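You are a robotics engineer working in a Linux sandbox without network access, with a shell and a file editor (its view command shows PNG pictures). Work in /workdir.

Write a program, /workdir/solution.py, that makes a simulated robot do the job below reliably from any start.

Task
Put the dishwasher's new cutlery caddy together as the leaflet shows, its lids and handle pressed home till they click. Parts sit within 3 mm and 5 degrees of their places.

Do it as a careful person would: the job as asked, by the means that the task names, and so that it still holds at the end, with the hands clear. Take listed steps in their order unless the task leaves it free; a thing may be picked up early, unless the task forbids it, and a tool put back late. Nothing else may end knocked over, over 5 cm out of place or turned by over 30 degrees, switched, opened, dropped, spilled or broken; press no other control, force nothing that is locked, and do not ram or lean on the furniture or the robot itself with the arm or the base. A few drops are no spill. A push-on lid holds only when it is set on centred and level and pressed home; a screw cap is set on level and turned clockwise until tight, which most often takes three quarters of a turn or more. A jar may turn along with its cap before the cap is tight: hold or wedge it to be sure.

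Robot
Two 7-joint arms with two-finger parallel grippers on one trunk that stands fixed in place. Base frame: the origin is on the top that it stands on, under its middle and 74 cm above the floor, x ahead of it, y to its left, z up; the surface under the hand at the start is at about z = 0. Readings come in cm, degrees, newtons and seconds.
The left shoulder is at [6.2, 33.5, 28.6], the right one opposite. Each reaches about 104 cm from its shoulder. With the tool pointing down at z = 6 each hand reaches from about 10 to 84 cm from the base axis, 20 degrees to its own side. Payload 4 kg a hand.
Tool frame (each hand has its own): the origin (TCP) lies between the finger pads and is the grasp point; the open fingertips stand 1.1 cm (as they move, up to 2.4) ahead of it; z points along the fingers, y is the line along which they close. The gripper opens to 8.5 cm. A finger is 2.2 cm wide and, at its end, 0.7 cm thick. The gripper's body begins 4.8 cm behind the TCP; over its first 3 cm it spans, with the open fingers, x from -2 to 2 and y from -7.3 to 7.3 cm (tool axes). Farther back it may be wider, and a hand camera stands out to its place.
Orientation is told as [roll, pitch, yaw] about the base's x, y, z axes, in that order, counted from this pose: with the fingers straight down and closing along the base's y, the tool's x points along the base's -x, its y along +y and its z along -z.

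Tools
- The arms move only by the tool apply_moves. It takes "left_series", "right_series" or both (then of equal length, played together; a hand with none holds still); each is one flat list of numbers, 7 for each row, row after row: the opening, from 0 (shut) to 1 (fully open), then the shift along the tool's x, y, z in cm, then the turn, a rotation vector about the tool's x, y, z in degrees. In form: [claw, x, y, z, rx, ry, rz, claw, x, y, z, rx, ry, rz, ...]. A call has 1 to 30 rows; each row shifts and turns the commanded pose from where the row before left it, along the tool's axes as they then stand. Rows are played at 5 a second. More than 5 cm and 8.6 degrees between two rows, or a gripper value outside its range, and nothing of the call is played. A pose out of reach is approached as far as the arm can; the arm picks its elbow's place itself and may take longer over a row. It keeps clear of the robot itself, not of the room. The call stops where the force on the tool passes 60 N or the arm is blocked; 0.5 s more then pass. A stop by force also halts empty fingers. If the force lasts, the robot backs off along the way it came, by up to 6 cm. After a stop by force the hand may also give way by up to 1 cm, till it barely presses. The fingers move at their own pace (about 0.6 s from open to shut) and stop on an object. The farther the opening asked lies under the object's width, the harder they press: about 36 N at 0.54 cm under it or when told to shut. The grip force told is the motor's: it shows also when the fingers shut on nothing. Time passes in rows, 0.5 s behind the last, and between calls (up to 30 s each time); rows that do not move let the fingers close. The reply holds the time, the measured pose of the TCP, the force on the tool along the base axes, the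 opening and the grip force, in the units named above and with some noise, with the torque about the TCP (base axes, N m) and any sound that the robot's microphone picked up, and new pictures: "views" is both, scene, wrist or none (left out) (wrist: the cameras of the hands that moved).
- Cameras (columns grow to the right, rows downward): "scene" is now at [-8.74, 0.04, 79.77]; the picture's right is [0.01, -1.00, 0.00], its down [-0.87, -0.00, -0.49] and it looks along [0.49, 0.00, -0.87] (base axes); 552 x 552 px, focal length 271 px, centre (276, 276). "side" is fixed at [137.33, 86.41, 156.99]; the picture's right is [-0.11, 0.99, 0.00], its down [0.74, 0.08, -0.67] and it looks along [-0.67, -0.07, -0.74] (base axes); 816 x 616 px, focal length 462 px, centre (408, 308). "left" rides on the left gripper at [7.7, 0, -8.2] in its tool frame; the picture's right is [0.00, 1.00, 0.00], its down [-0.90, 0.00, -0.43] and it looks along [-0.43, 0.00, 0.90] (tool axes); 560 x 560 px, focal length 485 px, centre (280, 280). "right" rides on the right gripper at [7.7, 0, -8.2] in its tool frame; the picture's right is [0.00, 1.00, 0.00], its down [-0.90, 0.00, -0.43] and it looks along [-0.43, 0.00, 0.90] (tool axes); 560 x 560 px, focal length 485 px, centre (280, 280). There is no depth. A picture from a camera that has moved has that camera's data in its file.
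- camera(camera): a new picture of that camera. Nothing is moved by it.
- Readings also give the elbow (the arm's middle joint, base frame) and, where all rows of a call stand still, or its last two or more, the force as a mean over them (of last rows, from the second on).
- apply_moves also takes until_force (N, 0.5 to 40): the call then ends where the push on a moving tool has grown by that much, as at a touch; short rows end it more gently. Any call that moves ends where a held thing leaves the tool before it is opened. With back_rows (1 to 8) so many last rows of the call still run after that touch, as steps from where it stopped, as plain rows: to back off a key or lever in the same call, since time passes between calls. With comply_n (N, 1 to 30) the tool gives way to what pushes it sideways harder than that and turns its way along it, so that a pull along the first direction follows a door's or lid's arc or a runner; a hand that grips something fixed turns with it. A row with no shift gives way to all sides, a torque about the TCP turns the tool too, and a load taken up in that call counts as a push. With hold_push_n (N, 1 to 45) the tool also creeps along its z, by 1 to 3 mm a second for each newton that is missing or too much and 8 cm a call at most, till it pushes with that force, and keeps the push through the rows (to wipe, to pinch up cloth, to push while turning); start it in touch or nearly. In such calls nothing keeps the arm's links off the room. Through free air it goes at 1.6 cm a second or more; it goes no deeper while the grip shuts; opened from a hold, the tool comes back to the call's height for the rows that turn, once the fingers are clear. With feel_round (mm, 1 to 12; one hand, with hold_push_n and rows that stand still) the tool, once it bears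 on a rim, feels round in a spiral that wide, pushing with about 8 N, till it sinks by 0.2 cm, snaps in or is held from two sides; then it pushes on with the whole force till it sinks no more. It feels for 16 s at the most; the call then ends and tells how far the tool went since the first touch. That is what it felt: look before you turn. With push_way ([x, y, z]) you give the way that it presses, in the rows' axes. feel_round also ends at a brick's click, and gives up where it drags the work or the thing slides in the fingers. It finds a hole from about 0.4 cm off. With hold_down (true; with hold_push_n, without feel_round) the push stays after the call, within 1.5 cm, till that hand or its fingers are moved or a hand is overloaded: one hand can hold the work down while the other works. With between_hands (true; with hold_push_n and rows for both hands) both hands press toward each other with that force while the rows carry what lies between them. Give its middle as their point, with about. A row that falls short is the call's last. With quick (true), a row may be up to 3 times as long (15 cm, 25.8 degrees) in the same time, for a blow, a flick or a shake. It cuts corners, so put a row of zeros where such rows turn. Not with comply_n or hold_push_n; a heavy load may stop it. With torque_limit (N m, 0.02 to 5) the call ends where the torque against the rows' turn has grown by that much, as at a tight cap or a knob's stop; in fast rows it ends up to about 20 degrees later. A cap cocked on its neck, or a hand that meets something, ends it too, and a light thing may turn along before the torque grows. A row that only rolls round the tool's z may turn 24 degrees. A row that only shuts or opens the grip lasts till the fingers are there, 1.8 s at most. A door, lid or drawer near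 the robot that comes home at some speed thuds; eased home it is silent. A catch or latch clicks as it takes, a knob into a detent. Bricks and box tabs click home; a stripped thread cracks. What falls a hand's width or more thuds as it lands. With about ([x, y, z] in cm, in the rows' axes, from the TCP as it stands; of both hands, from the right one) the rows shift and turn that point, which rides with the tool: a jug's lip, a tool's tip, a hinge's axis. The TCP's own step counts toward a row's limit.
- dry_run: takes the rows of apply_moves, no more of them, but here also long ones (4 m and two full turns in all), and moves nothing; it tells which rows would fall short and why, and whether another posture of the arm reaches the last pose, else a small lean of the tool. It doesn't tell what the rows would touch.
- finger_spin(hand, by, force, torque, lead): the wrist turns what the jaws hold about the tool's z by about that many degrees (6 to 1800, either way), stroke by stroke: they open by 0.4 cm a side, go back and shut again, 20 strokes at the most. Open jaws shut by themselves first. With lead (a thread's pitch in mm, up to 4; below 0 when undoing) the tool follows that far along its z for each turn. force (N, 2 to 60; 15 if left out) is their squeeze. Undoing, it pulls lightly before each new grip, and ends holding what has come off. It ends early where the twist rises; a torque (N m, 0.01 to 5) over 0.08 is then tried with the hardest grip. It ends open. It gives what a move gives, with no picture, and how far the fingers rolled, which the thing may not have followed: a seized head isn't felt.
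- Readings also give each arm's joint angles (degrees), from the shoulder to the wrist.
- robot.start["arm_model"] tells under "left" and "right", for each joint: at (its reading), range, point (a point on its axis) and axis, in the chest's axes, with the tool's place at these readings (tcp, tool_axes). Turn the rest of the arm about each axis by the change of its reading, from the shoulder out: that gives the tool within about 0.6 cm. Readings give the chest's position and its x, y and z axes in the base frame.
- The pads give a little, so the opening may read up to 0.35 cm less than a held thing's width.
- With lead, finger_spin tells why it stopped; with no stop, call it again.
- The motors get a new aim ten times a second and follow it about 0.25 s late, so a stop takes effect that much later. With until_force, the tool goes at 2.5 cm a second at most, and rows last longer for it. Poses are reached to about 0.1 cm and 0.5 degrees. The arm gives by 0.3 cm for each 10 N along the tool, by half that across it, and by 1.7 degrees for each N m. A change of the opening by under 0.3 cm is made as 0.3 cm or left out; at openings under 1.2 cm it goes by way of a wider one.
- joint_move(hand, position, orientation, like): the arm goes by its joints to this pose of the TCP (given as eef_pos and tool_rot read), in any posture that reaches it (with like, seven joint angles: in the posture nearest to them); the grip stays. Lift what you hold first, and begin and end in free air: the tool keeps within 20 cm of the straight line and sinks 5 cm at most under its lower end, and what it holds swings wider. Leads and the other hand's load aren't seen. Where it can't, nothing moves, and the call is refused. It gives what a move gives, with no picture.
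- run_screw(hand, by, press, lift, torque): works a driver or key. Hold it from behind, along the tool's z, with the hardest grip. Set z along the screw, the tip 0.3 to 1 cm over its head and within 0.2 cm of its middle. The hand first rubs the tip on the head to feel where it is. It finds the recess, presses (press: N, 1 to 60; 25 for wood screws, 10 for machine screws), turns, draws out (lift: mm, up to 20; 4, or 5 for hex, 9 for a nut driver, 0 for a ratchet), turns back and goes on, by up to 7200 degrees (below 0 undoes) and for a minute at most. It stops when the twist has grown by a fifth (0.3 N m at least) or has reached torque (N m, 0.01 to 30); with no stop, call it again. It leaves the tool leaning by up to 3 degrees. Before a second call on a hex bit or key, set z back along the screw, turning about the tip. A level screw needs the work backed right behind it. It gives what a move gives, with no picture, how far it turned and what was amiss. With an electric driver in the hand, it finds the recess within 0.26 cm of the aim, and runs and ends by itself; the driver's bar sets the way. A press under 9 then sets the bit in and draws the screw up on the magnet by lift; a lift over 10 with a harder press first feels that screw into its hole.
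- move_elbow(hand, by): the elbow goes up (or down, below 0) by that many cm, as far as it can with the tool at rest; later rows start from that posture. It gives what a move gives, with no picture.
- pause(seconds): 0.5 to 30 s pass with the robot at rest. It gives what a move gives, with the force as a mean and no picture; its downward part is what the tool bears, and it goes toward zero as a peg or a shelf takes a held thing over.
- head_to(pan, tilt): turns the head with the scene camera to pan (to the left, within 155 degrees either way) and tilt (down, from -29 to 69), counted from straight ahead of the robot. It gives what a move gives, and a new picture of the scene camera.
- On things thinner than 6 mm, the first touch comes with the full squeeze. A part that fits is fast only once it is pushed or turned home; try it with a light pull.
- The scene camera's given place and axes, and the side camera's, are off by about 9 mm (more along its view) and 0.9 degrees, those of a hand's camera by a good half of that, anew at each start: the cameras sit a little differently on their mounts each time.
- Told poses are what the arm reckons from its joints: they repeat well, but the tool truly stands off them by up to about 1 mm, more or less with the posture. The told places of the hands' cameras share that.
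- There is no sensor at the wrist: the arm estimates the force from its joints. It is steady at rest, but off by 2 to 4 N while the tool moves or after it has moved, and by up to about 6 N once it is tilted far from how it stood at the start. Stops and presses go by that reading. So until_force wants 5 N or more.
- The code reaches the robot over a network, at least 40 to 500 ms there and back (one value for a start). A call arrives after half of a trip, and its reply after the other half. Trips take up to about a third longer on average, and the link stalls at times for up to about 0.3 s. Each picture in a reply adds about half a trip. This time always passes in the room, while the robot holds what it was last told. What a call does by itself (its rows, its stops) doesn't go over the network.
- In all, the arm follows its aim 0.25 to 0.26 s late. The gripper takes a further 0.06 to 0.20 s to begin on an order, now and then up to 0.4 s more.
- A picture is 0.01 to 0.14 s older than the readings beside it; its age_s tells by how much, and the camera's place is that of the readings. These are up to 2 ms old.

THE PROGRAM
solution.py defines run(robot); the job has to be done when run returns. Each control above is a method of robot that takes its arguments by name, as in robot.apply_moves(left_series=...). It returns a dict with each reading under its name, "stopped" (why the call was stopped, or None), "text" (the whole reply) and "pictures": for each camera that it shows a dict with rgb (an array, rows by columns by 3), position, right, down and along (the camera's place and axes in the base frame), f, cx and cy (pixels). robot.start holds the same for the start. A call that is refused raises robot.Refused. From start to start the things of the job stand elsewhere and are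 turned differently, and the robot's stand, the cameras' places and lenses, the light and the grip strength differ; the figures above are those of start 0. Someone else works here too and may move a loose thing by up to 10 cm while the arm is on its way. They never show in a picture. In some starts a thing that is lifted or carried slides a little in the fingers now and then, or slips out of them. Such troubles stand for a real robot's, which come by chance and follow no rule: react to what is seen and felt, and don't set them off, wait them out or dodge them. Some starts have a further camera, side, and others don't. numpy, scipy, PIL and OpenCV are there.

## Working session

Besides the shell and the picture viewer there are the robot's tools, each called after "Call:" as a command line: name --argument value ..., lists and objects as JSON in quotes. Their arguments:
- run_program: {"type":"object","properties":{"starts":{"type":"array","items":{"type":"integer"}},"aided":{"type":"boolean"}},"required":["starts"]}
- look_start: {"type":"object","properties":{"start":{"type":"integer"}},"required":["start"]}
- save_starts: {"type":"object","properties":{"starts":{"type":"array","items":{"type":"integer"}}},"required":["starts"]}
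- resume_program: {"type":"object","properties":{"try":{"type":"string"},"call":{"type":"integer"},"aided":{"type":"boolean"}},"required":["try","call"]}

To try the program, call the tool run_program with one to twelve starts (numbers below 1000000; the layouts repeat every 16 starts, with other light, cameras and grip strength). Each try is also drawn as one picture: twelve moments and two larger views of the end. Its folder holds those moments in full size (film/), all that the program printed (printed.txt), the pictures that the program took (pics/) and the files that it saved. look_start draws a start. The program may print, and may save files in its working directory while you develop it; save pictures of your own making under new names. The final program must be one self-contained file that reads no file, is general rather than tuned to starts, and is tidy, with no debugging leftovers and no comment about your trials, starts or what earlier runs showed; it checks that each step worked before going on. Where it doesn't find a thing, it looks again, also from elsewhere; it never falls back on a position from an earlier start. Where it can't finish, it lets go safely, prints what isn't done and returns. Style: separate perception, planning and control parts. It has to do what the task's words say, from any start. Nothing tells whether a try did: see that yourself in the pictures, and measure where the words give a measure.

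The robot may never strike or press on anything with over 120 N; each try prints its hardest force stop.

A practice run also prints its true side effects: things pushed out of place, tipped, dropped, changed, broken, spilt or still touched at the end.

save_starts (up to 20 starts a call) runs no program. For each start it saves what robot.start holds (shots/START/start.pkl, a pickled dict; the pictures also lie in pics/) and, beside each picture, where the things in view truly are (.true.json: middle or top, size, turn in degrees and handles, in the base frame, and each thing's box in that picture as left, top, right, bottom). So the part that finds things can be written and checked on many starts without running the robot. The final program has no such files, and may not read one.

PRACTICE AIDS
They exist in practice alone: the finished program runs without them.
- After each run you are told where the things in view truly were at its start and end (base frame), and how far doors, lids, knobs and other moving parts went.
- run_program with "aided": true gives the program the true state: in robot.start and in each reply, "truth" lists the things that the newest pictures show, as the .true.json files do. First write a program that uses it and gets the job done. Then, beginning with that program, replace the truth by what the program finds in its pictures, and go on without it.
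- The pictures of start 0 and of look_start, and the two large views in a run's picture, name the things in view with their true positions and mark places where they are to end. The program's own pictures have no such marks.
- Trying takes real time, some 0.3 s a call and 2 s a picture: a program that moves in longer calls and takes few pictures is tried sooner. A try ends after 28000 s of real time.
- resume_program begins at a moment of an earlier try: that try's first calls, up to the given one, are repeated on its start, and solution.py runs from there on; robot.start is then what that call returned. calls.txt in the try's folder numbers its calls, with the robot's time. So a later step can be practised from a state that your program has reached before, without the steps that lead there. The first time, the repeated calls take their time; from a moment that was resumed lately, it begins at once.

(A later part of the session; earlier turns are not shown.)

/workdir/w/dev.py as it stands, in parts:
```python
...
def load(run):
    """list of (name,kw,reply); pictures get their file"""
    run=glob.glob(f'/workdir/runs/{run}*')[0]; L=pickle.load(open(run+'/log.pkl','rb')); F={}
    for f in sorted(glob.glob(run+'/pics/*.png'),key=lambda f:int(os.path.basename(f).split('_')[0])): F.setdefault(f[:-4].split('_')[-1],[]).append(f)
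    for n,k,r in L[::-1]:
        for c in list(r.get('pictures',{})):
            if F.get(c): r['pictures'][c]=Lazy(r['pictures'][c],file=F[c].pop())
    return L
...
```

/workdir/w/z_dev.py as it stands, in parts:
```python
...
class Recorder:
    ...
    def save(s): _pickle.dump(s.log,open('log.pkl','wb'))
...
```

Call:
run_program --starts '[75,76,77,78,79,80,81,82,83,84,85,86]' --aided false

```text
start 75: the program ran to its end; ended at 718 s after 333 calls; force stops 0; side effects: none; picture: runs/050_start75/film.png
truly, at the start (base frame, cm): long divider middle [37.8, -38.0, 5.3], turned -90.0 degrees; cross divider middle [26.5, -38.8, 5.3], turned -90.0 degrees; cross divider middle [26.5, -29.3, 5.3], turned -90.0 degrees; cross divider middle [26.5, -47.8, 5.3], turned -90.0 degrees; blue grid lid middle [31.3, 28.2, 2.0], turned -16.0 degrees; blue grid lid middle [17.5, 30.4, 1.7], turned 17.0 degrees; blue grid lid middle [42.5, 29.9, 2.0], turned -157.0 degrees; blue grid lid middle [35.5, 9.6, 2.0], turned -117.0 degrees; orange grid lid middle [22.5, 0.8, 2.0], turned -122.0 degrees; orange grid lid middle [25.2, -22.5, 2.0], turned 70.0 degrees; caddy handle middle [45.0, -36.0, 5.9], turned -90.0 degrees; caddy leaflet middle [59.5, -10.0, 13.3], turned -90.0 degrees; cutlery caddy shell middle [36.0, -10.0, 5.6], turned -90.0 degrees; brown parts board middle [33.5, -10.0, 1.5], turned -90.0 degrees
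truly, at the end (base frame, cm): long divider middle [35.9, -9.9, 5.7], turned 89.0 degrees; cross divider middle [36.0, -4.0, 5.7], turned -90.0 degrees; cross divider middle [35.9, -9.9, 5.7], turned -91.0 degrees; cross divider middle [35.8, -15.8, 5.7], turned -90.0 degrees; blue grid lid middle [38.8, -7.0, 10.9], turned 89.0 degrees; blue grid lid middle [33.0, -6.9, 10.9], turned 89.0 degrees; blue grid lid middle [33.0, -12.8, 10.9], turned -90.0 degrees; blue grid lid middle [38.8, -12.9, 10.9], turned -91.0 degrees; orange grid lid middle [33.1, -1.0, 10.9], turned -90.0 degrees; orange grid lid middle [38.7, -18.8, 10.9], turned 89.0 degrees; caddy handle middle [35.9, -9.9, 12.9], turned 89.0 degrees; teal t-shirt middle [31.1, -66.7, 3.2], its own corners (two of the hem, then the upper outer ends) [[31.5, -74.6, 0.1], [30.7, -67.4, 0.1], [40.9, -61.8, 0.1], [23.4, -72.2, 0.1]], the middle of its top edge [33.3, -58.3, 0.5], 21% lying open
Trouble: the cross divider slipped out of the fingers
Trouble: the blue lid slipped out of the fingers

start 76: the program ran to its end; ended at 635 s after 305 calls; force stops 0; side effects: none; picture: runs/050_start76/film.png
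truly, at the start (base frame, cm): long divider middle [37.8, -28.0, 5.3], turned -90.0 degrees; cross divider middle [26.5, -28.8, 5.3], turned -90.0 degrees; cross divider middle [26.5, -19.3, 5.3], turned -90.0 degrees; cross divider middle [26.5, -37.8, 5.3], turned -90.0 degrees; blue grid lid middle [38.2, 41.9, 1.8], turned -110.0 degrees; blue grid lid middle [19.1, 37.7, 2.0], turned -80.0 degrees; blue grid lid middle [40.7, 31.7, 2.0], turned -11.0 degrees; blue grid lid middle [34.1, 18.9, 2.0], turned -84.0 degrees; orange grid lid middle [20.8, 4.0, 2.0], turned 43.0 degrees; orange grid lid middle [14.5, -18.1, 1.2], turned 97.0 degrees; caddy handle middle [45.0, -26.0, 5.9], turned -90.0 degrees; caddy leaflet middle [59.5, 0.0, 13.3], turned -90.0 degrees; cutlery caddy shell middle [36.0, 0.0, 5.6], turned -90.0 degrees; brown parts board middle [33.5, 0.0, 1.5], turned -90.0 degrees
truly, at the end (base frame, cm): long divider middle [35.9, 0.0, 5.7], turned -90.0 degrees; cross divider middle [35.9, 5.9, 5.7], turned -90.0 degrees; cross divider middle [35.9, 0.0, 5.7], turned -90.0 degrees; cross divider middle [35.9, -5.9, 5.7], turned -90.0 degrees; blue grid lid middle [33.0, 2.9, 10.9], turned -90.0 degrees; blue grid lid middle [33.0, -3.0, 10.9], turned -90.0 degrees; blue grid lid middle [38.8, 3.0, 10.9], turned -90.0 degrees; blue grid lid middle [38.8, -2.9, 10.9], turned -90.0 degrees; orange grid lid middle [38.9, -8.8, 10.9], turned 90.0 degrees; orange grid lid middle [33.0, 8.8, 10.9], turned 90.0 degrees; caddy handle middle [35.9, 0.0, 12.9], turned -90.0 degrees; teal t-shirt middle [31.1, -56.7, 3.2], its own corners (two of the hem, then the upper outer ends) [[31.5, -64.6, 0.1], [30.7, -57.4, 0.1], [40.9, -51.8, 0.1], [23.4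, -62.2, 0.1]], the middle of its top edge [33.3, -48.3, 0.5], 21% lying open

start 77: the program ran to its end; ended at 702 s after 329 calls; force stops 0; side effects: none; picture: runs/050_start77/film.png
truly, at the start (base frame, cm): long divider middle [37.8, -38.0, 5.3], turned -90.0 degrees; cross divider middle [26.5, -38.8, 5.3], turned -90.0 degrees; cross divider middle [26.5, -29.3, 5.3], turned -90.0 degrees; cross divider middle [26.5, -47.8, 5.3], turned -90.0 degrees; blue grid lid middle [30.6, 31.5, 1.9], turned 167.0 degrees; blue grid lid middle [18.2, 30.0, 1.6], turned -107.0 degrees; blue grid lid middle [39.3, 26.4, 2.0], turned -166.0 degrees; blue grid lid middle [34.1, 14.3, 2.0], turned -106.0 degrees; orange grid lid middle [24.8, -6.1, 2.0], turned 87.0 degrees; orange grid lid middle [12.9, -22.0, 1.2], turned -22.0 degrees; caddy handle middle [45.0, -36.0, 5.9], turned -90.0 degrees; caddy leaflet middle [59.5, -10.0, 13.3], turned -90.0 degrees; cutlery caddy shell middle [36.0, -10.0, 5.6], turned -90.0 degrees; teal t-shirt middle [31.1, -66.7, 3.2], its own corners (two of the hem, then the upper outer ends) [[31.5, -74.6, 0.1], [30.7, -67.4, 0.1], [40.9, -61.8, 0.1], [23.4, -72.2, 0.1]], the middle of its top edge [33.3, -58.3, 0.5], 21% lying open; brown parts board middle [33.5, -10.0, 1.5], turned -90.0 degrees
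truly, at the end (base frame, cm): long divider middle [35.9, -10.0, 5.7], turned 90.0 degrees; cross divider middle [35.9, -4.0, 5.7], turned -90.0 degrees; cross divider middle [35.9, -9.9, 5.7], turned -90.0 degrees; cross divider middle [35.9, -15.9, 5.7], turned -90.0 degrees; blue grid lid middle [33.0, -12.9, 10.9], turned 90.0 degrees; blue grid lid middle [33.1, -7.0, 10.9], turned -90.0 degrees; blue grid lid middle [38.9, -7.0, 10.9], turned -90.0 degrees; blue grid lid middle [38.8, -12.9, 10.9], turned -90.0 degrees; orange grid lid middle [38.8, -18.8, 10.9], turned 90.0 degrees; orange grid lid middle [33.1, -1.1, 10.9], turned -90.0 degrees; caddy handle middle [35.9, -10.0, 12.9], turned 90.0 degrees; teal t-shirt middle [31.1, -66.7, 3.2], its own corners (two of the hem, then the upper outer ends) [[31.5, -74.6, 0.1], [30.7, -67.4, 0.1], [40.9, -61.8, 0.1], [23.4, -72.2, 0.1]], the middle of its top edge [33.3, -58.3, 0.5], 21% lying open
Trouble: the blue lid has moved

start 78: the program ran to its end; ended at 622 s after 312 calls; force stops 0; side effects: none; picture: runs/050_start78/film.png
truly, at the start (base frame, cm): long divider middle [37.8, -23.0, 5.3], turned -90.0 degrees; cross divider middle [26.5, -23.8, 5.3], turned -90.0 degrees; cross divider middle [26.5, -14.3, 5.3], turned -90.0 degrees; cross divider middle [26.5, -32.8, 5.3], turned -90.0 degrees; blue grid lid middle [32.0, 36.5, 2.0], turned 130.0 degrees; blue grid lid middle [20.5, 44.0, 2.0], turned 41.0 degrees; blue grid lid middle [41.0, 39.5, 2.0], turned -90.0 degrees; blue grid lid middle [34.9, 25.3, 2.0], turned -117.0 degrees; orange grid lid middle [23.2, 10.5, 2.0], turned 149.0 degrees; orange grid lid middle [22.5, -7.8, 2.0], turned -20.0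 degrees; caddy handle middle [45.0, -21.0, 5.9], turned -90.0 degrees; caddy leaflet middle [60.5, -0.9, 13.3], turned -90.0 degrees; cutlery caddy shell middle [36.0, 5.0, 5.6], turned -90.0 degrees; brown parts board middle [33.5, 5.0, 1.5], turned -90.0 degrees
truly, at the end (base frame, cm): long divider middle [35.8, 5.0, 5.7], turned -90.0 degrees; cross divider middle [35.8, 10.9, 5.7], turned -90.0 degrees; cross divider middle [35.9, 5.0, 5.7], turned -90.0 degrees; cross divider middle [35.8, -0.9, 5.7], turned -90.0 degrees; blue grid lid middle [38.8, 7.9, 10.9], turned 90.0 degrees; blue grid lid middle [33.0, 7.9, 10.9], turned -90.0 degrees; blue grid lid middle [33.0, 2.0, 10.9], turned -90.0 degrees; blue grid lid middle [38.8, 2.0, 10.9], turned -90.0 degrees; orange grid lid middle [33.0, 13.8, 10.9], turned -91.0 degrees; orange grid lid middle [38.7, -3.9, 10.9], turned -90.0 degrees; caddy handle middle [35.9, 4.9, 12.9], turned -90.0 degrees; teal t-shirt middle [31.1, -51.7, 3.2], its own corners (two of the hem, then the upper outer ends) [[31.5, -59.6, 0.1], [30.7, -52.4, 0.1], [40.9, -46.8, 0.1], [23.4, -57.2, 0.1]], the middle of its top edge [33.3, -43.3, 0.5], 21% lying open
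Trouble: the blue lid has moved

start 79: the program ran to its end; ended at 583 s after 291 calls; force stops 0; side effects: none; picture: runs/050_start79/film.png
truly, at the start (base frame, cm): long divider middle [37.8, -28.0, 5.3], turned -90.0 degrees; cross divider middle [26.5, -28.8, 5.3], turned -90.0 degrees; cross divider middle [26.5, -19.3, 5.3], turned -90.0 degrees; cross divider middle [26.5, -37.8, 5.3], turned -90.0 degrees; blue grid lid middle [29.8, 36.7, 2.0], turned -81.0 degrees; blue grid lid middle [16.8, 41.8, 1.6], turned 121.0 degrees; blue grid lid middle [40.5, 35.6, 2.0], turned -135.0 degrees; blue grid lid middle [35.6, 22.9, 2.0], turned 39.0 degrees; orange grid lid middle [24.2, 4.4, 2.0], turned 2.0 degrees; orange grid lid middle [14.1, -14.2, 1.2], turned -72.0 degrees; caddy handle middle [45.0, -26.0, 5.9], turned -90.0 degrees; caddy leaflet middle [59.9, -1.3, 13.3], turned -91.0 degrees; cutlery caddy shell middle [36.0, 0.0, 5.6], turned -90.0 degrees; brown parts board middle [33.5, 0.0, 1.5], turned -90.0 degrees
truly, at the end (base frame, cm): long divider middle [36.0, 0.2, 5.7], turned -90.0 degrees; cross divider middle [36.0, 6.1, 5.7], turned -90.0 degrees; cross divider middle [36.0, 0.2, 5.7], turned -90.0 degrees; cross divider middle [36.0, -5.8, 5.7], turned -90.0 degrees; blue grid lid middle [33.2, -2.8, 10.9], turned -90.0 degrees; blue grid lid middle [33.1, 3.1, 10.9], turned 90.0 degrees; blue grid lid middle [38.9, 3.1, 10.9], turned -90.0 degrees; blue grid lid middle [39.0, -2.8, 10.9], turned 90.0 degrees; orange grid lid middle [39.0, -8.7, 10.9], turned 90.0 degrees; orange grid lid middle [33.1, 9.0, 10.9], turned 91.0 degrees; caddy handle middle [36.1, 0.2, 12.9], turned -90.0 degrees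; teal t-shirt middle [31.1, -56.7, 3.2], its own corners (two of the hem, then the upper outer ends) [[31.5, -64.6, 0.1], [30.7, -57.4, 0.1], [40.9, -51.8, 0.1], [23.4, -62.2, 0.1]], the middle of its top edge [33.3, -48.3, 0.5], 21% lying open

start 80: the program ran to its end; ended at 647 s after 291 calls; force stops 0; side effects: none; picture: runs/050_start80/film.png
truly, at the start (base frame, cm): long divider middle [37.8, -28.0, 5.3], turned -90.0 degrees; cross divider middle [26.5, -28.8, 5.3], turned -90.0 degrees; cross divider middle [26.5, -19.3, 5.3], turned -90.0 degrees; cross divider middle [26.5, -37.8, 5.3], turned -90.0 degrees; blue grid lid middle [31.2, 39.0, 2.0], turned -116.0 degrees; blue grid lid middle [22.2, 38.3, 2.0], turned 87.0 degrees; blue grid lid middle [41.0, 34.5, 2.0], turned -90.0 degrees; blue grid lid middle [35.3, 25.0, 2.0], turned 65.0 degrees; orange grid lid middle [20.4, 9.7, 2.0], turned -73.0 degrees; orange grid lid middle [22.3, -10.5, 2.0], turned 41.0 degrees; caddy handle middle [45.0, -26.0, 5.9], turned -90.0 degrees; caddy leaflet middle [59.5, 0.0, 13.3], turned -90.0 degrees; cutlery caddy shell middle [36.0, 0.0, 5.6], turned -90.0 degrees; brown parts board middle [33.5, 0.0, 1.5], turned -90.0 degrees
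truly, at the end (base frame, cm): long divider middle [36.0, -0.1, 5.7], turned -91.0 degrees; cross divider middle [36.0, 5.8, 5.7], turned -90.0 degrees; cross divider middle [36.1, -0.1, 5.7], turned -90.0 degrees; cross divider middle [35.9, -6.0, 5.7], turned -90.0 degrees; blue grid lid middle [33.1, -3.0, 10.9], turned -91.0 degrees; blue grid lid middle [33.2, 2.9, 10.9], turned 90.0 degrees; blue grid lid middle [39.0, 2.8, 10.9], turned -90.0 degrees; blue grid lid middle [38.9, -3.1, 10.9], turned 89.0 degrees; orange grid lid middle [33.2, 8.8, 10.9], turned -90.0 degrees; orange grid lid middle [38.9, -9.0, 10.9], turned -91.0 degrees; caddy handle middle [36.0, -0.1, 12.9], turned -90.0 degrees; teal t-shirt middle [31.1, -56.7, 3.2], its own corners (two of the hem, then the upper outer ends) [[31.5, -64.6, 0.1], [30.7, -57.4, 0.1], [40.9, -51.8, 0.1], [23.4, -62.2, 0.1]], the middle of its top edge [33.3, -48.3, 0.5], 21% lying open

start 81: the program ran to its end; ended at 658 s after 310 calls; force stops 0; side effects: none; picture: runs/050_start81/film.png
truly, at the start (base frame, cm): long divider middle [37.8, -28.0, 5.3], turned -90.0 degrees; cross divider middle [26.5, -28.8, 5.3], turned -90.0 degrees; cross divider middle [26.5, -19.3, 5.3], turned -90.0 degrees; cross divider middle [26.5, -37.8, 5.3], turned -90.0 degrees; blue grid lid middle [32.0, 34.5, 2.0], turned -90.0 degrees; blue grid lid middle [21.9, 37.3, 2.0], turned 178.0 degrees; blue grid lid middle [39.9, 38.5, 2.0], turned -112.0 degrees; blue grid lid middle [36.7, 25.8, 2.0], turned -98.0 degrees; orange grid lid middle [23.6, 6.6, 2.0], turned 127.0 degrees; orange grid lid middle [12.0, -10.9, 1.2], turned 132.0 degrees; caddy handle middle [45.0, -26.0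, 5.9], turned -90.0 degrees; cutlery caddy shell middle [36.0, 0.0, 5.6], turned -90.0 degrees; caddy leaflet middle [59.4, 1.0, 13.3], turned -90.0 degrees; brown parts board middle [33.5, 0.0, 1.5], turned -90.0 degrees
truly, at the end (base frame, cm): long divider middle [35.7, -0.2, 5.7], turned -91.0 degrees; cross divider middle [35.8, 5.7, 5.7], turned -90.0 degrees; cross divider middle [35.7, -0.2, 5.7], turned -91.0 degrees; cross divider middle [35.6, -6.1, 5.7], turned -90.0 degrees; blue grid lid middle [38.7, 2.7, 10.9], turned -90.0 degrees; blue grid lid middle [32.8, -3.1, 10.9], turned 89.0 degrees; blue grid lid middle [32.9, 2.8, 10.9], turned -91.0 degrees; blue grid lid middle [38.6, -3.2, 10.9], turned -90.0 degrees; orange grid lid middle [38.6, -9.1, 10.9], turned 90.0 degrees; orange grid lid middle [32.9, 8.7, 10.9], turned -91.0 degrees; caddy handle middle [35.7, -0.2, 12.9], turned -90.0 degrees; teal t-shirt middle [31.1, -56.7, 3.2], its own corners (two of the hem, then the upper outer ends) [[31.5, -64.6, 0.1], [30.7, -57.4, 0.1], [40.9, -51.8, 0.1], [23.4, -62.2, 0.1]], the middle of its top edge [33.3, -48.3, 0.5], 21% lying open

start 82: the program ran to its end; ended at 780 s after 338 calls; force stops 0; side effects: none; picture: runs/050_start82/film.png
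truly, at the start (base frame, cm): long divider middle [37.8, -23.0, 5.3], turned -90.0 degrees; cross divider middle [26.5, -23.8, 5.3], turned -90.0 degrees; cross divider middle [26.5, -14.3, 5.3], turned -90.0 degrees; cross divider middle [26.5, -32.8, 5.3], turned -90.0 degrees; blue grid lid middle [33.0, 30.3, 2.0], turned 113.0 degrees; blue grid lid middle [16.8, 42.6, 1.6], turned 98.0 degrees; blue grid lid middle [41.0, 39.5, 2.0], turned -90.0 degrees; blue grid lid middle [31.7, 43.9, 2.0], turned -12.0 degrees; orange grid lid middle [22.7, 7.5, 2.0], turned -90.0 degrees; orange grid lid middle [17.1, -7.1, 1.7], turned 143.0 degrees; caddy handle middle [45.0, -21.0, 5.9], turned -90.0 degrees; caddy leaflet middle [60.4, 6.2, 13.3], turned -90.0 degrees; cutlery caddy shell middle [36.0, 5.0, 5.6], turned -90.0 degrees; brown parts board middle [33.5, 5.0, 1.5], turned -90.0 degrees
truly, at the end (base frame, cm): long divider middle [36.1, 5.0, 5.7], turned -91.0 degrees; cross divider middle [36.2, 10.9, 5.7], turned -91.0 degrees; cross divider middle [36.0, 5.0, 5.7], turned -91.0 degrees; cross divider middle [36.0, -1.0, 5.7], turned -90.0 degrees; blue grid lid middle [38.9, 1.9, 10.9], turned 89.0 degrees; blue grid lid middle [33.2, 7.9, 10.9], turned -91.0 degrees; blue grid lid middle [39.0, 7.8, 10.9], turned -91.0 degrees; blue grid lid middle [33.1, 2.0, 10.9], turned -91.0 degrees; orange grid lid middle [38.9, -4.0, 10.9], turned 89.0 degrees; orange grid lid middle [33.3, 13.8, 10.9], turned 89.0 degrees; caddy handle middle [36.1, 4.9, 12.9], turned -91.0 degrees; teal t-shirt middle [31.1, -51.7, 3.2], its own corners (two of the hem, then the upper outer ends) [[31.5, -59.6, 0.1], [30.7, -52.4, 0.1], [40.9, -46.8, 0.1], [23.4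, -57.2, 0.1]], the middle of its top edge [33.3, -43.3, 0.5], 21% lying open
Trouble: the blue lid has moved

start 83: the program ran to its end; ended at 1520 s after 659 calls; force stops 0; side effects: none; picture: runs/050_start83/film.png
truly, at the start (base frame, cm): long divider middle [37.8, -38.0, 5.3], turned -90.0 degrees; cross divider middle [26.5, -38.8, 5.3], turned -90.0 degrees; cross divider middle [26.5, -29.3, 5.3], turned -90.0 degrees; cross divider middle [26.5, -47.8, 5.3], turned -90.0 degrees; blue grid lid middle [32.7, 27.1, 2.0], turned -17.0 degrees; blue grid lid middle [17.1, 30.7, 1.6], turned -5.0 degrees; blue grid lid middle [42.3, 28.8, 2.0], turned 29.0 degrees; blue grid lid middle [35.4, 15.2, 2.0], turned -175.0 degrees; orange grid lid middle [20.7, -4.8, 2.0], turned 143.0 degrees; orange grid lid middle [17.6, -22.4, 1.7], turned 116.0 degrees; caddy handle middle [45.0, -36.0, 5.9], turned -90.0 degrees; caddy leaflet middle [59.5, -10.0, 13.3], turned -90.0 degrees; cutlery caddy shell middle [36.0, -10.0, 5.6], turned -90.0 degrees; brown parts board middle [33.5, -10.0, 1.5], turned -90.0 degrees
truly, at the end (base frame, cm): long divider middle [36.2, -10.1, 5.7], turned -91.0 degrees; cross divider middle [36.2, -4.2, 5.7], turned -91.0 degrees; cross divider middle [36.2, -10.1, 5.7], turned -91.0 degrees; cross divider middle [36.1, -16.0, 5.7], turned -91.0 degrees; blue grid lid middle [39.1, -7.2, 10.9], turned -91.0 degrees; blue grid lid middle [33.3, -7.1, 10.9], turned 89.0 degrees; blue grid lid middle [33.2, -13.0, 10.9], turned 90.0 degrees; blue grid lid middle [39.0, -13.1, 10.9], turned 89.0 degrees; orange grid lid middle [33.4, -1.2, 10.9], turned 89.0 degrees; orange grid lid middle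 [39.0, -19.0, 10.9], turned 89.0 degrees; caddy handle middle [36.2, -10.1, 12.9], turned 89.0 degrees; teal t-shirt middle [31.1, -66.7, 3.2], its own corners (two of the hem, then the upper outer ends) [[31.5, -74.6, 0.1], [30.7, -67.4, 0.1], [40.9, -61.8, 0.1], [23.4, -72.2, 0.1]], the middle of its top edge [33.3, -58.3, 0.5], 21% lying open
Trouble: the long divider slipped out of the fingers
Trouble: the long divider cannot be passed to the other hand
Trouble: the right arm did not get to its goal (out of reach)
Trouble: the blue lid slipped out of the fingers

start 84: the program ran to its end; ended at 689 s after 313 calls; force stops 0; side effects: none; picture: runs/050_start84/film.png
truly, at the start (base frame, cm): long divider middle [32.8, -28.0, 5.3], turned -90.0 degrees; cross divider middle [21.5, -28.8, 5.3], turned -90.0 degrees; cross divider middle [21.5, -19.3, 5.3], turned -90.0 degrees; cross divider middle [21.5, -37.8, 5.3], turned -90.0 degrees; blue grid lid middle [27.7, 40.5, 2.0], turned -156.0 degrees; blue grid lid middle [15.8, 41.8, 1.7], turned -148.0 degrees; blue grid lid middle [35.4, 31.9, 2.0], turned 7.0 degrees; blue grid lid middle [36.0, 24.0, 2.0], turned -90.0 degrees; orange grid lid middle [17.4, 5.4, 2.0], turned -88.0 degrees; orange grid lid middle [8.1, -17.0, 1.2], turned 14.0 degrees; caddy handle middle [40.0, -26.0, 5.9], turned -90.0 degrees; caddy leaflet middle [54.5, 0.0, 13.3], turned -90.0 degrees; cutlery caddy shell middle [31.0, 0.0, 5.6], turned -90.0 degrees; brown parts board middle [28.5, 0.0, 1.5], turned -90.0 degrees
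truly, at the end (base frame, cm): long divider middle [30.9, -0.1, 5.7], turned -90.0 degrees; cross divider middle [30.9, 5.8, 5.7], turned -90.0 degrees; cross divider middle [30.9, -0.1, 5.7], turned -90.0 degrees; cross divider middle [30.9, -6.0, 5.7], turned -90.0 degrees; blue grid lid middle [28.0, -3.0, 10.9], turned -90.0 degrees; blue grid lid middle [28.0, 2.9, 10.9], turned 90.0 degrees; blue grid lid middle [33.8, 2.8, 10.9], turned 90.0 degrees; blue grid lid middle [33.8, -3.1, 10.9], turned -90.0 degrees; orange grid lid middle [33.7, -9.0, 10.9], turned -90.0 degrees; orange grid lid middle [28.1, 8.8, 10.9], turned 90.0 degrees; caddy handle middle [30.9, -0.1, 12.9], turned -90.0 degrees; teal t-shirt middle [26.1, -56.7, 3.2], its own corners (two of the hem, then the upper outer ends) [[26.5, -64.6, 0.1], [25.7, -57.4, 0.1], [35.9, -51.8, 0.1], [18.4, -62.2, 0.1]], the middle of its top edge [28.3, -48.3, 0.5], 21% lying open
Trouble: the blue lid has moved

start 85: the program ran to its end; ended at 707 s after 353 calls; force stops 0; side effects: none; picture: runs/050_start85/film.png
truly, at the start (base frame, cm): long divider middle [37.8, -23.0, 5.3], turned -90.0 degrees; cross divider middle [26.5, -23.8, 5.3], turned -90.0 degrees; cross divider middle [26.5, -14.3, 5.3], turned -90.0 degrees; cross divider middle [26.5, -32.8, 5.3], turned -90.0 degrees; blue grid lid middle [38.6, 47.2, 1.7], turned 93.0 degrees; blue grid lid middle [26.1, 46.4, 1.9], turned 22.0 degrees; blue grid lid middle [41.0, 39.5, 2.0], turned -90.0 degrees; blue grid lid middle [41.0, 29.0, 2.0], turned -90.0 degrees; orange grid lid middle [22.1, 10.4, 2.0], turned -18.0 degrees; orange grid lid middle [13.1, -11.2, 1.2], turned 111.0 degrees;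 caddy handle middle [45.0, -21.0, 5.9], turned -90.0 degrees; caddy leaflet middle [59.5, 5.0, 13.3], turned -90.0 degrees; cutlery caddy shell middle [36.0, 5.0, 5.6], turned -90.0 degrees; brown parts board middle [33.5, 5.0, 1.5], turned -90.0 degrees
truly, at the end (base frame, cm): long divider middle [36.1, 5.1, 5.7], turned -90.0 degrees; cross divider middle [36.1, 11.0, 5.7], turned -90.0 degrees; cross divider middle [36.1, 5.1, 5.7], turned -90.0 degrees; cross divider middle [36.1, -0.8, 5.7], turned -90.0 degrees; blue grid lid middle [33.2, 8.0, 10.9], turned 90.0 degrees; blue grid lid middle [33.2, 2.1, 10.9], turned -90.0 degrees; blue grid lid middle [39.0, 8.0, 10.9], turned -90.0 degrees; blue grid lid middle [39.0, 2.1, 10.9], turned -90.0 degrees; orange grid lid middle [39.0, -3.8, 10.9], turned 90.0 degrees; orange grid lid middle [33.2, 13.9, 10.9], turned 90.0 degrees; caddy handle middle [36.1, 5.1, 12.9], turned -90.0 degrees; teal t-shirt middle [31.1, -51.7, 3.2], its own corners (two of the hem, then the upper outer ends) [[31.5, -59.6, 0.1], [30.7, -52.4, 0.1], [40.9, -46.8, 0.1], [23.4, -57.2, 0.1]], the middle of its top edge [33.3, -43.3, 0.5], 21% lying open
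Trouble: the orange lid has moved

start 86: the program ran to its end; ended at 594 s after 292 calls; force stops 0; side effects: none; picture: runs/050_start86/film.png
truly, at the start (base frame, cm): long divider middle [37.8, -38.0, 5.3], turned -90.0 degrees; cross divider middle [26.5, -38.8, 5.3], turned -90.0 degrees; cross divider middle [26.5, -29.3, 5.3], turned -90.0 degrees; cross divider middle [26.5, -47.8, 5.3], turned -90.0 degrees; blue grid lid middle [39.7, 22.3, 2.0], turned 81.0 degrees; blue grid lid middle [22.7, 31.8, 1.8], turned -45.0 degrees; blue grid lid middle [40.0, 31.6, 1.8], turned 10.0 degrees; blue grid lid middle [37.4, 13.9, 2.0], turned 165.0 degrees; orange grid lid middle [22.6, -0.7, 2.0], turned -144.0 degrees; orange grid lid middle [19.8, -19.8, 2.0], turned 148.0 degrees; caddy handle middle [45.0, -36.0, 5.9], turned -90.0 degrees; caddy leaflet middle [60.2, -12.4, 13.3], turned -90.0 degrees; cutlery caddy shell middle [36.0, -10.0, 5.6], turned -90.0 degrees; brown parts board middle [33.5, -10.0, 1.5], turned -90.0 degrees
truly, at the end (base frame, cm): long divider middle [36.2, -10.1, 5.7], turned 90.0 degrees; cross divider middle [36.2, -4.2, 5.7], turned -90.0 degrees; cross divider middle [36.2, -10.1, 5.7], turned -90.0 degrees; cross divider middle [36.1, -16.0, 5.7], turned -90.0 degrees; blue grid lid middle [39.1, -7.1, 10.9], turned 90.0 degrees; blue grid lid middle [33.3, -7.1, 10.9], turned -90.0 degrees; blue grid lid middle [33.2, -13.0, 10.9], turned -90.0 degrees; blue grid lid middle [39.0, -13.0, 10.9], turned -90.0 degrees; orange grid lid middle [33.3, -1.2, 10.9], turned 90.0 degrees; orange grid lid middle [39.0, -18.9, 10.9], turned 90.0 degrees; caddy handle middle [36.1, -10.1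, 12.9], turned 90.0 degrees; teal t-shirt middle [31.1, -66.7, 3.2], its own corners (two of the hem, then the upper outer ends) [[31.5, -74.6, 0.1], [30.7, -67.4, 0.1], [40.9, -61.8, 0.1], [23.4, -72.2, 0.1]], the middle of its top edge [33.3, -58.3, 0.5], 21% lying open
```

View /workdir/runs/050_start83/film.png

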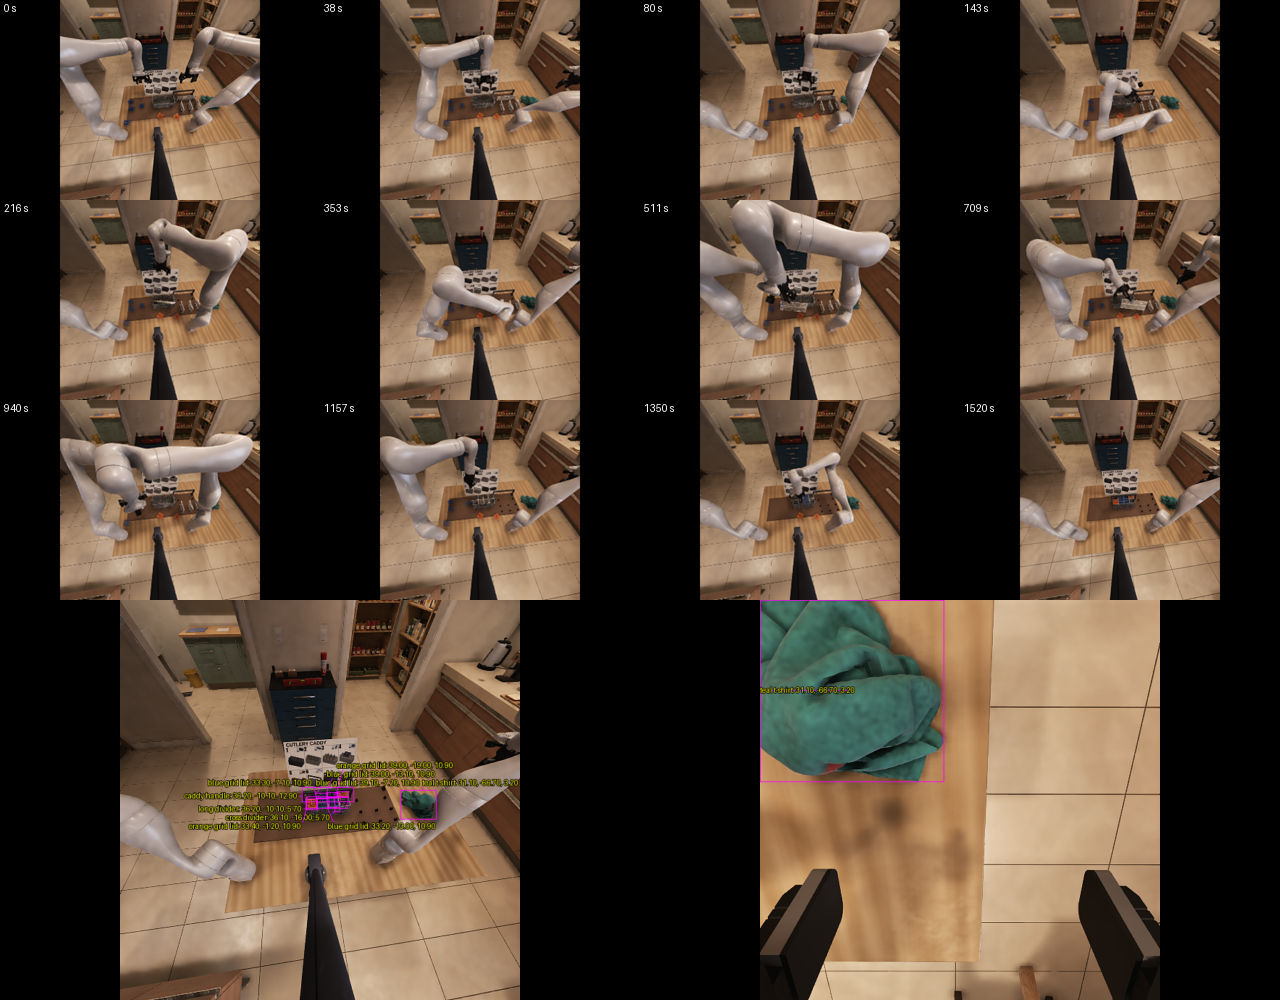

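```bash
cd /workdir; ls runs/050_start83 runs/050_start83/film; for s in 75 76 77 78 79 80 81 82 83 84 85 86; do echo "== $s"; cat runs/050_start$s/printed.txt | cut -c1-200; done; head -5 runs/050_start83/calls.txt | cut -c1-250; cmp solution.py w/final_v2.py && echo same
```

```text
runs/050_start83:
calls.txt
film
film.png
pics
printed.txt
solution.py

runs/050_start83/film:
00_0s.png
01_38s.png
02_80s.png
03_143s.png
04_216s.png
05_353s.png
06_511s.png
07_709s.png
08_940s.png
09_1157s.png
10_1350s.png
11_1520s.png
== 75
Trouble: the cross divider slipped out of the fingers
Trouble: the blue lid slipped out of the fingers
== 76
== 77
Trouble: the blue lid has moved
== 78
Trouble: the blue lid has moved
== 79
== 80
== 81
== 82
Trouble: the blue lid has moved
== 83
Trouble: the long divider slipped out of the fingers
Trouble: the long divider cannot be passed to the other hand
Trouble: the right arm did not get to its goal (out of reach)
Trouble: the blue lid slipped out of the fingers
== 84
Trouble: the blue lid has moved
== 85
Trouble: the orange lid has moved
== 86
1 0.2 s dry_run
2 6.0 s apply_moves
3 6.4 s dry_run
4 9.8 s apply_moves
5 12.3 s dry_run
same
```

```bash
cd /workdir && python3 - <<'E'
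import glob, os
from PIL import Image, ImageDraw
W=Image.new('RGB',(4*380,3*380))
for i,s in enumerate(range(75,87)):
    fs=sorted(glob.glob(f'runs/050_start{s}/pics/*.png'), key=lambda f:int(os.path.basename(f).split('_')[0]))
    im=Image.open(fs[-1]).convert('RGB').resize((380,380))
    ImageDraw.Draw(im).text((4,4),f'{s} {os.path.basename(fs[-1])}',fill=(255,255,0))
    W.paste(im,((i%4)*380,(i//4)*380))
W.save('w/end050.png')
E
grep -c . runs/050_start83/calls.txt; grep -n -i -E "start|trial|run [0-9]|debug|TODO" solution.py | head -30; grep -n -E "open\(|np\.load|pickle|truth" solution.py
```

```text
659
94:def swung(start, end, pivot):
96:    axis = np.cross(start, end)
97:    angle = np.degrees(np.arctan2(np.linalg.norm(axis), np.dot(start, end)))
128:    def crossing(self, start, ray):
131:        start, ray = place(back, start), np.asarray(ray, float) @ back[:3, :3].T
133:        one, other = (-self.half - start) / ray, (self.half - start) / ray
204:    def edge(self, start, end, inward, normal=UP, beyond=(0, 0, 0), spacing=0.4, hole=False):
205:        start, end = np.array(start, float), np.array(end, float)
206:        length = np.linalg.norm(end - start)
208:        points = start + np.outer((np.arange(count) + 0.5) / count, end - start)
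209:        rest = np.concatenate([(end - start) / length, inward, normal, beyond, hole * UP])
228:            starts = np.linspace(low + 0.5, high - 0.2, round((high - low - 0.7) / pitch) + 1)
229:            spans.append(zip(starts[:-1], starts[1:] - 0.3))
538:def fit_pose(shape, views, guess, spread, screens=(), reach=6.0, start=None):
545:    if start is not None:
546:        state[:6] = np.concatenate([place(inverse(guess), start[:3, 3]), turn_between(guess, start)])
581:    """The best of the fits that start at a guess and a short step to each side of it."""
582:    starts = [shifted(guess, x, y) for x, y in itertools.product((0, step, -step), repeat=2)]
583:    fits = [fit_pose(shape, [view], start, spread, screens, reach=4) for start in starts]
641:    """The best fit among starts at several heights, and for a lid at several tilts, around a rough pose."""
646:    starts = []
650:        starts += scan_plane(view, shape, plane, radius, np.arange(-3, 4) * shape.heading_step / 2, screens=screens)
651:    starts.sort(key=lambda start: -start[0])
653:    fits = [fit_pose(shape, [view], pose, shape.spread, screens, reach) for _, pose in starts[:3]]
791:    def fits(some, starts):
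792:        found = [score(fit_pose(look.model, some, start, (1, 1, 1, 8, 8, 8), screens, reach)) for start in starts]
819:        starts = [shifted(expected, z=-slide) @ frame(along * free, tip * pinched)
821:        fits = [fit_pose(model, [view], pose, spread, reach=5) for pose in starts]
910:            start = box.pose[:3, 3] + offset * side - 30 * way
911:            enters, leaves = box.crossing(start, way)
```

View /workdir/w/end050.png

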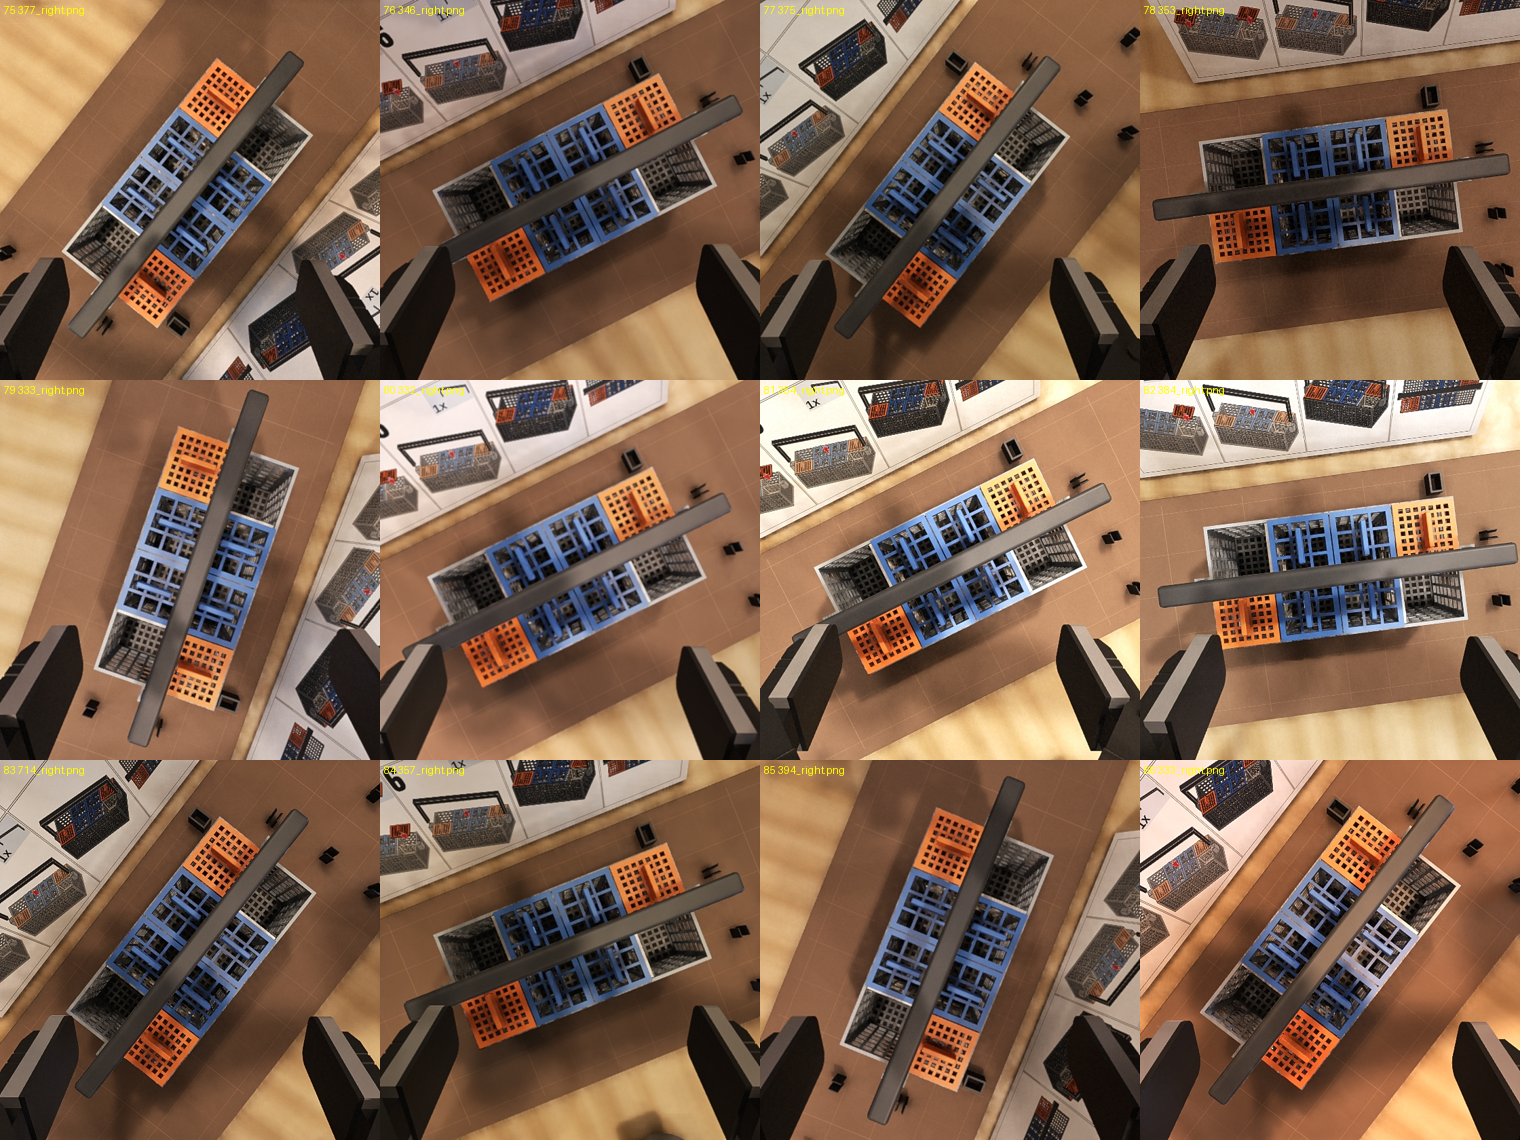

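```bash
cd /workdir && python3 - <<'E'
import numpy as np
# true end places (x y z turn): long, 3 cross, 4 blue, 2 orange, handle
D={
75:"35.9 -9.9 5.7 89|36.0 -4.0 5.7 -90|35.9 -9.9 5.7 -91|35.8 -15.8 5.7 -90|38.8 -7.0 10.9 89|33.0 -6.9 10.9 89|33.0 -12.8 10.9 -90|38.8 -12.9 10.9 -91|33.1 -1.0 10.9 -90|38.7 -18.8 10.9 89|35.9 -9.9 12.9 89",
76:"35.9 0 5.7 -90|35.9 5.9 5.7 -90|35.9 0 5.7 -90|35.9 -5.9 5.7 -90|33.0 2.9 10.9 -90|33.0 -3.0 10.9 -90|38.8 3.0 10.9 -90|38.8 -2.9 10.9 -90|38.9 -8.8 10.9 90|33.0 8.8 10.9 90|35.9 0 12.9 -90",
77:"35.9 -10 5.7 90|35.9 -4.0 5.7 -90|35.9 -9.9 5.7 -90|35.9 -15.9 5.7 -90|33.0 -12.9 10.9 90|33.1 -7.0 10.9 -90|38.9 -7.0 10.9 -90|38.8 -12.9 10.9 -90|38.8 -18.8 10.9 90|33.1 -1.1 10.9 -90|35.9 -10 12.9 90",
78:"35.8 5 5.7 -90|35.8 10.9 5.7 -90|35.9 5 5.7 -90|35.8 -0.9 5.7 -90|38.8 7.9 10.9 90|33.0 7.9 10.9 -90|33.0 2.0 10.9 -90|38.8 2.0 10.9 -90|33.0 13.8 10.9 -91|38.7 -3.9 10.9 -90|35.9 4.9 12.9 -90",
79:"36 0.2 5.7 -90|36 6.1 5.7 -90|36 0.2 5.7 -90|36 -5.8 5.7 -90|33.2 -2.8 10.9 -90|33.1 3.1 10.9 90|38.9 3.1 10.9 -90|39.0 -2.8 10.9 90|39.0 -8.7 10.9 90|33.1 9.0 10.9 91|36.1 0.2 12.9 -90",
80:"36 -0.1 5.7 -91|36 5.8 5.7 -90|36.1 -0.1 5.7 -90|35.9 -6.0 5.7 -90|33.1 -3.0 10.9 -91|33.2 2.9 10.9 90|39.0 2.8 10.9 -90|38.9 -3.1 10.9 89|33.2 8.8 10.9 -90|38.9 -9.0 10.9 -91|36.0 -0.1 12.9 -90",
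81:"35.7 -0.2 5.7 -91|35.8 5.7 5.7 -90|35.7 -0.2 5.7 -91|35.6 -6.1 5.7 -90|38.7 2.7 10.9 -90|32.8 -3.1 10.9 89|32.9 2.8 10.9 -91|38.6 -3.2 10.9 -90|38.6 -9.1 10.9 90|32.9 8.7 10.9 -91|35.7 -0.2 12.9 -90",
82:"36.1 5 5.7 -91|36.2 10.9 5.7 -91|36.0 5 5.7 -91|36.0 -1.0 5.7 -90|38.9 1.9 10.9 89|33.2 7.9 10.9 -91|39.0 7.8 10.9 -91|33.1 2.0 10.9 -91|38.9 -4.0 10.9 89|33.3 13.8 10.9 89|36.1 4.9 12.9 -91",
83:"36.2 -10.1 5.7 -91|36.2 -4.2 5.7 -91|36.2 -10.1 5.7 -91|36.1 -16.0 5.7 -91|39.1 -7.2 10.9 -91|33.3 -7.1 10.9 89|33.2 -13.0 10.9 90|39.0 -13.1 10.9 89|33.4 -1.2 10.9 89|39.0 -19.0 10.9 89|36.2 -10.1 12.9 89",
84:"30.9 -0.1 5.7 -90|30.9 5.8 5.7 -90|30.9 -0.1 5.7 -90|30.9 -6.0 5.7 -90|28.0 -3.0 10.9 -90|28.0 2.9 10.9 90|33.8 2.8 10.9 90|33.8 -3.1 10.9 -90|33.7 -9.0 10.9 -90|28.1 8.8 10.9 90|30.9 -0.1 12.9 -90",
85:"36.1 5.1 5.7 -90|36.1 11.0 5.7 -90|36.1 5.1 5.7 -90|36.1 -0.8 5.7 -90|33.2 8.0 10.9 90|33.2 2.1 10.9 -90|39.0 8.0 10.9 -90|39.0 2.1 10.9 -90|39.0 -3.8 10.9 90|33.2 13.9 10.9 90|36.1 5.1 12.9 -90",
86:"36.2 -10.1 5.7 90|36.2 -4.2 5.7 -90|36.2 -10.1 5.7 -90|36.1 -16.0 5.7 -90|39.1 -7.1 10.9 90|33.3 -7.1 10.9 -90|33.2 -13.0 10.9 -90|39.0 -13.0 10.9 -90|33.3 -1.2 10.9 90|39.0 -18.9 10.9 90|36.1 -10.1 12.9 90"}
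seats=[[(0,0)],*[[(0,5.9),(0,0),(0,-5.9)]]*3,*[[(x,y) for x in(-2.9,2.9) for y in(-2.95,2.95)]]*4,*[[(-2.9,8.85),(2.9,-8.85)]]*2,[(0,0)]]
for s,t in D.items():
    P=np.array([[float(v) for v in p.split()] for p in t.split('|')])
    c=P[[0,2,10],:2].mean(0)
    S=np.array([min(ss,key=lambda q:np.linalg.norm(p[:2]-c-q)) for p,ss in zip(P,seats)])
    Q=P[:,:2]-c; a=np.arctan2((S[:,0]*Q[:,1]-S[:,1]*Q[:,0]).sum(),(S*Q).sum())
    R=np.array([[np.cos(a),-np.sin(a)],[np.sin(a),np.cos(a)]])
    print(s,'worst off %.1f mm'%(10*np.linalg.norm(Q-S@R.T,axis=1).max()),'worst turn %.1f'%np.abs((P[:,3]-np.degrees(a))%180-90).max())
E
python3 - <<'E'
import glob, os, json, numpy as np
from PIL import Image, ImageDraw
os.chdir('/workdir')
rows=[]
for s in (77,78,82,84,85):
    fs=sorted(glob.glob(f'runs/050_start{s}/pics/*.png'), key=lambda f:int(os.path.basename(f).split('_')[0]))
    fs=[f for f in fs if os.path.exists(f[:-4]+'.json') and ('left' in f or 'right' in f)]
    J=[json.load(open(f[:-4]+'.json')) for f in fs]
    key=[k for k in J[-1] if 'pos' in k][0]
    z=np.array([j[key][2] for j in J]); 
    if z.max()<2: z*=100
    print(s,np.round(z).astype(int).tolist())
    hit=[i for i in range(30,len(z)-2) if z[i]<20 and z[i+1]>36 and z[i+2]>40]
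    print(hit)
    for i in hit[:1]: rows.append((s,[fs[i-1],fs[i],fs[i+2]]))
if rows:
    W=Image.new('RGB',(len(rows)*290,3*290))
    for c,(s,f3) in enumerate(rows):
        for r,f in enumerate(f3):
            im=Image.open(f).convert('RGB').resize((290,290)); ImageDraw.Draw(im).text((4,4),f'{s} {os.path.basename(f)}',fill=(255,255,0)); W.paste(im,(c*290,r*290))
    W.save('w/moved050.png')
E
```

```text
75 worst off 0.4 mm worst turn 0.7
76 worst off 0.6 mm worst turn 0.3
77 worst off 0.9 mm worst turn 0.3
78 worst off 0.9 mm worst turn 0.8
79 worst off 1.2 mm worst turn 0.7
80 worst off 0.9 mm worst turn 0.5
81 worst off 1.0 mm worst turn 0.6
82 worst off 1.0 mm worst turn 0.8
83 worst off 0.7 mm worst turn 0.7
84 worst off 0.5 mm worst turn 0.5
85 worst off 0.5 mm worst turn 0.0
86 worst off 0.8 mm worst turn 0.4
77 [37, 36, 47, 41, 40, 39, 40, 41, 41, 38, 35, 38, 41, 47, 47, 47, 45, 39, 40, 40, 47, 39, 22, 29, 41, 30, 21, 28, 41, 30, 21, 28, 41, 30, 21, 28, 41, 21, 16, 25, 41, 21, 15, 24, 41, 16, 12, 23, 41, 22, 16, 41, 38, 18, 13, 23, 41, 23, 17, 26, 41, 16, 12, 22, 41, 40, 24, 31, 41]
[]
78 [46, 42, 47, 40, 38, 35, 38, 40, 41, 39, 37, 39, 41, 47, 47, 47, 45, 41, 39, 39, 48, 40, 23, 29, 41, 32, 22, 29, 41, 31, 21, 28, 41, 30, 21, 28, 41, 21, 15, 24, 41, 20, 15, 41, 47, 20, 15, 24, 41, 21, 15, 24, 41, 18, 13, 22, 41, 21, 15, 24, 41, 20, 14, 23, 41, 41, 24, 31, 41]
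[42]
82 [39, 39, 47, 42, 40, 36, 40, 42, 41, 39, 37, 39, 41, 47, 47, 47, 45, 41, 39, 39, 48, 40, 23, 29, 41, 32, 22, 29, 41, 30, 21, 28, 41, 30, 21, 28, 41, 21, 16, 41, 47, 21, 16, 24, 41, 21, 15, 24, 41, 20, 15, 23, 41, 20, 23, 20, 18, 20, 9, 21, 16, 24, 41, 22, 16, 24, 41, 20, 15, 23, 41, 41, 24, 31, 41]
[38]
84 [42, 38, 47, 42, 40, 36, 40, 42, 41, 39, 35, 39, 41, 47, 47, 47, 47, 44, 40, 39, 31, 39, 46, 38, 22, 29, 41, 29, 20, 27, 41, 29, 20, 27, 41, 29, 20, 27, 41, 21, 15, 41, 47, 20, 15, 23, 41, 20, 15, 23, 41, 18, 14, 22, 41, 17, 13, 22, 41, 22, 16, 25, 41, 22, 16, 26, 41, 40, 24, 30, 41]
[40]
85 [45, 40, 47, 42, 40, 36, 40, 42, 41, 39, 37, 39, 41, 47, 47, 47, 45, 41, 41, 41, 39, 39, 48, 40, 23, 29, 41, 32, 22, 29, 41, 30, 21, 28, 41, 30, 21, 28, 41, 21, 15, 24, 41, 21, 16, 24, 41, 18, 14, 25, 41, 22, 16, 25, 41, 20, 15, 23, 41, 21, 15, 41, 47, 20, 15, 24, 41, 41, 24, 31, 41]
[60]
```

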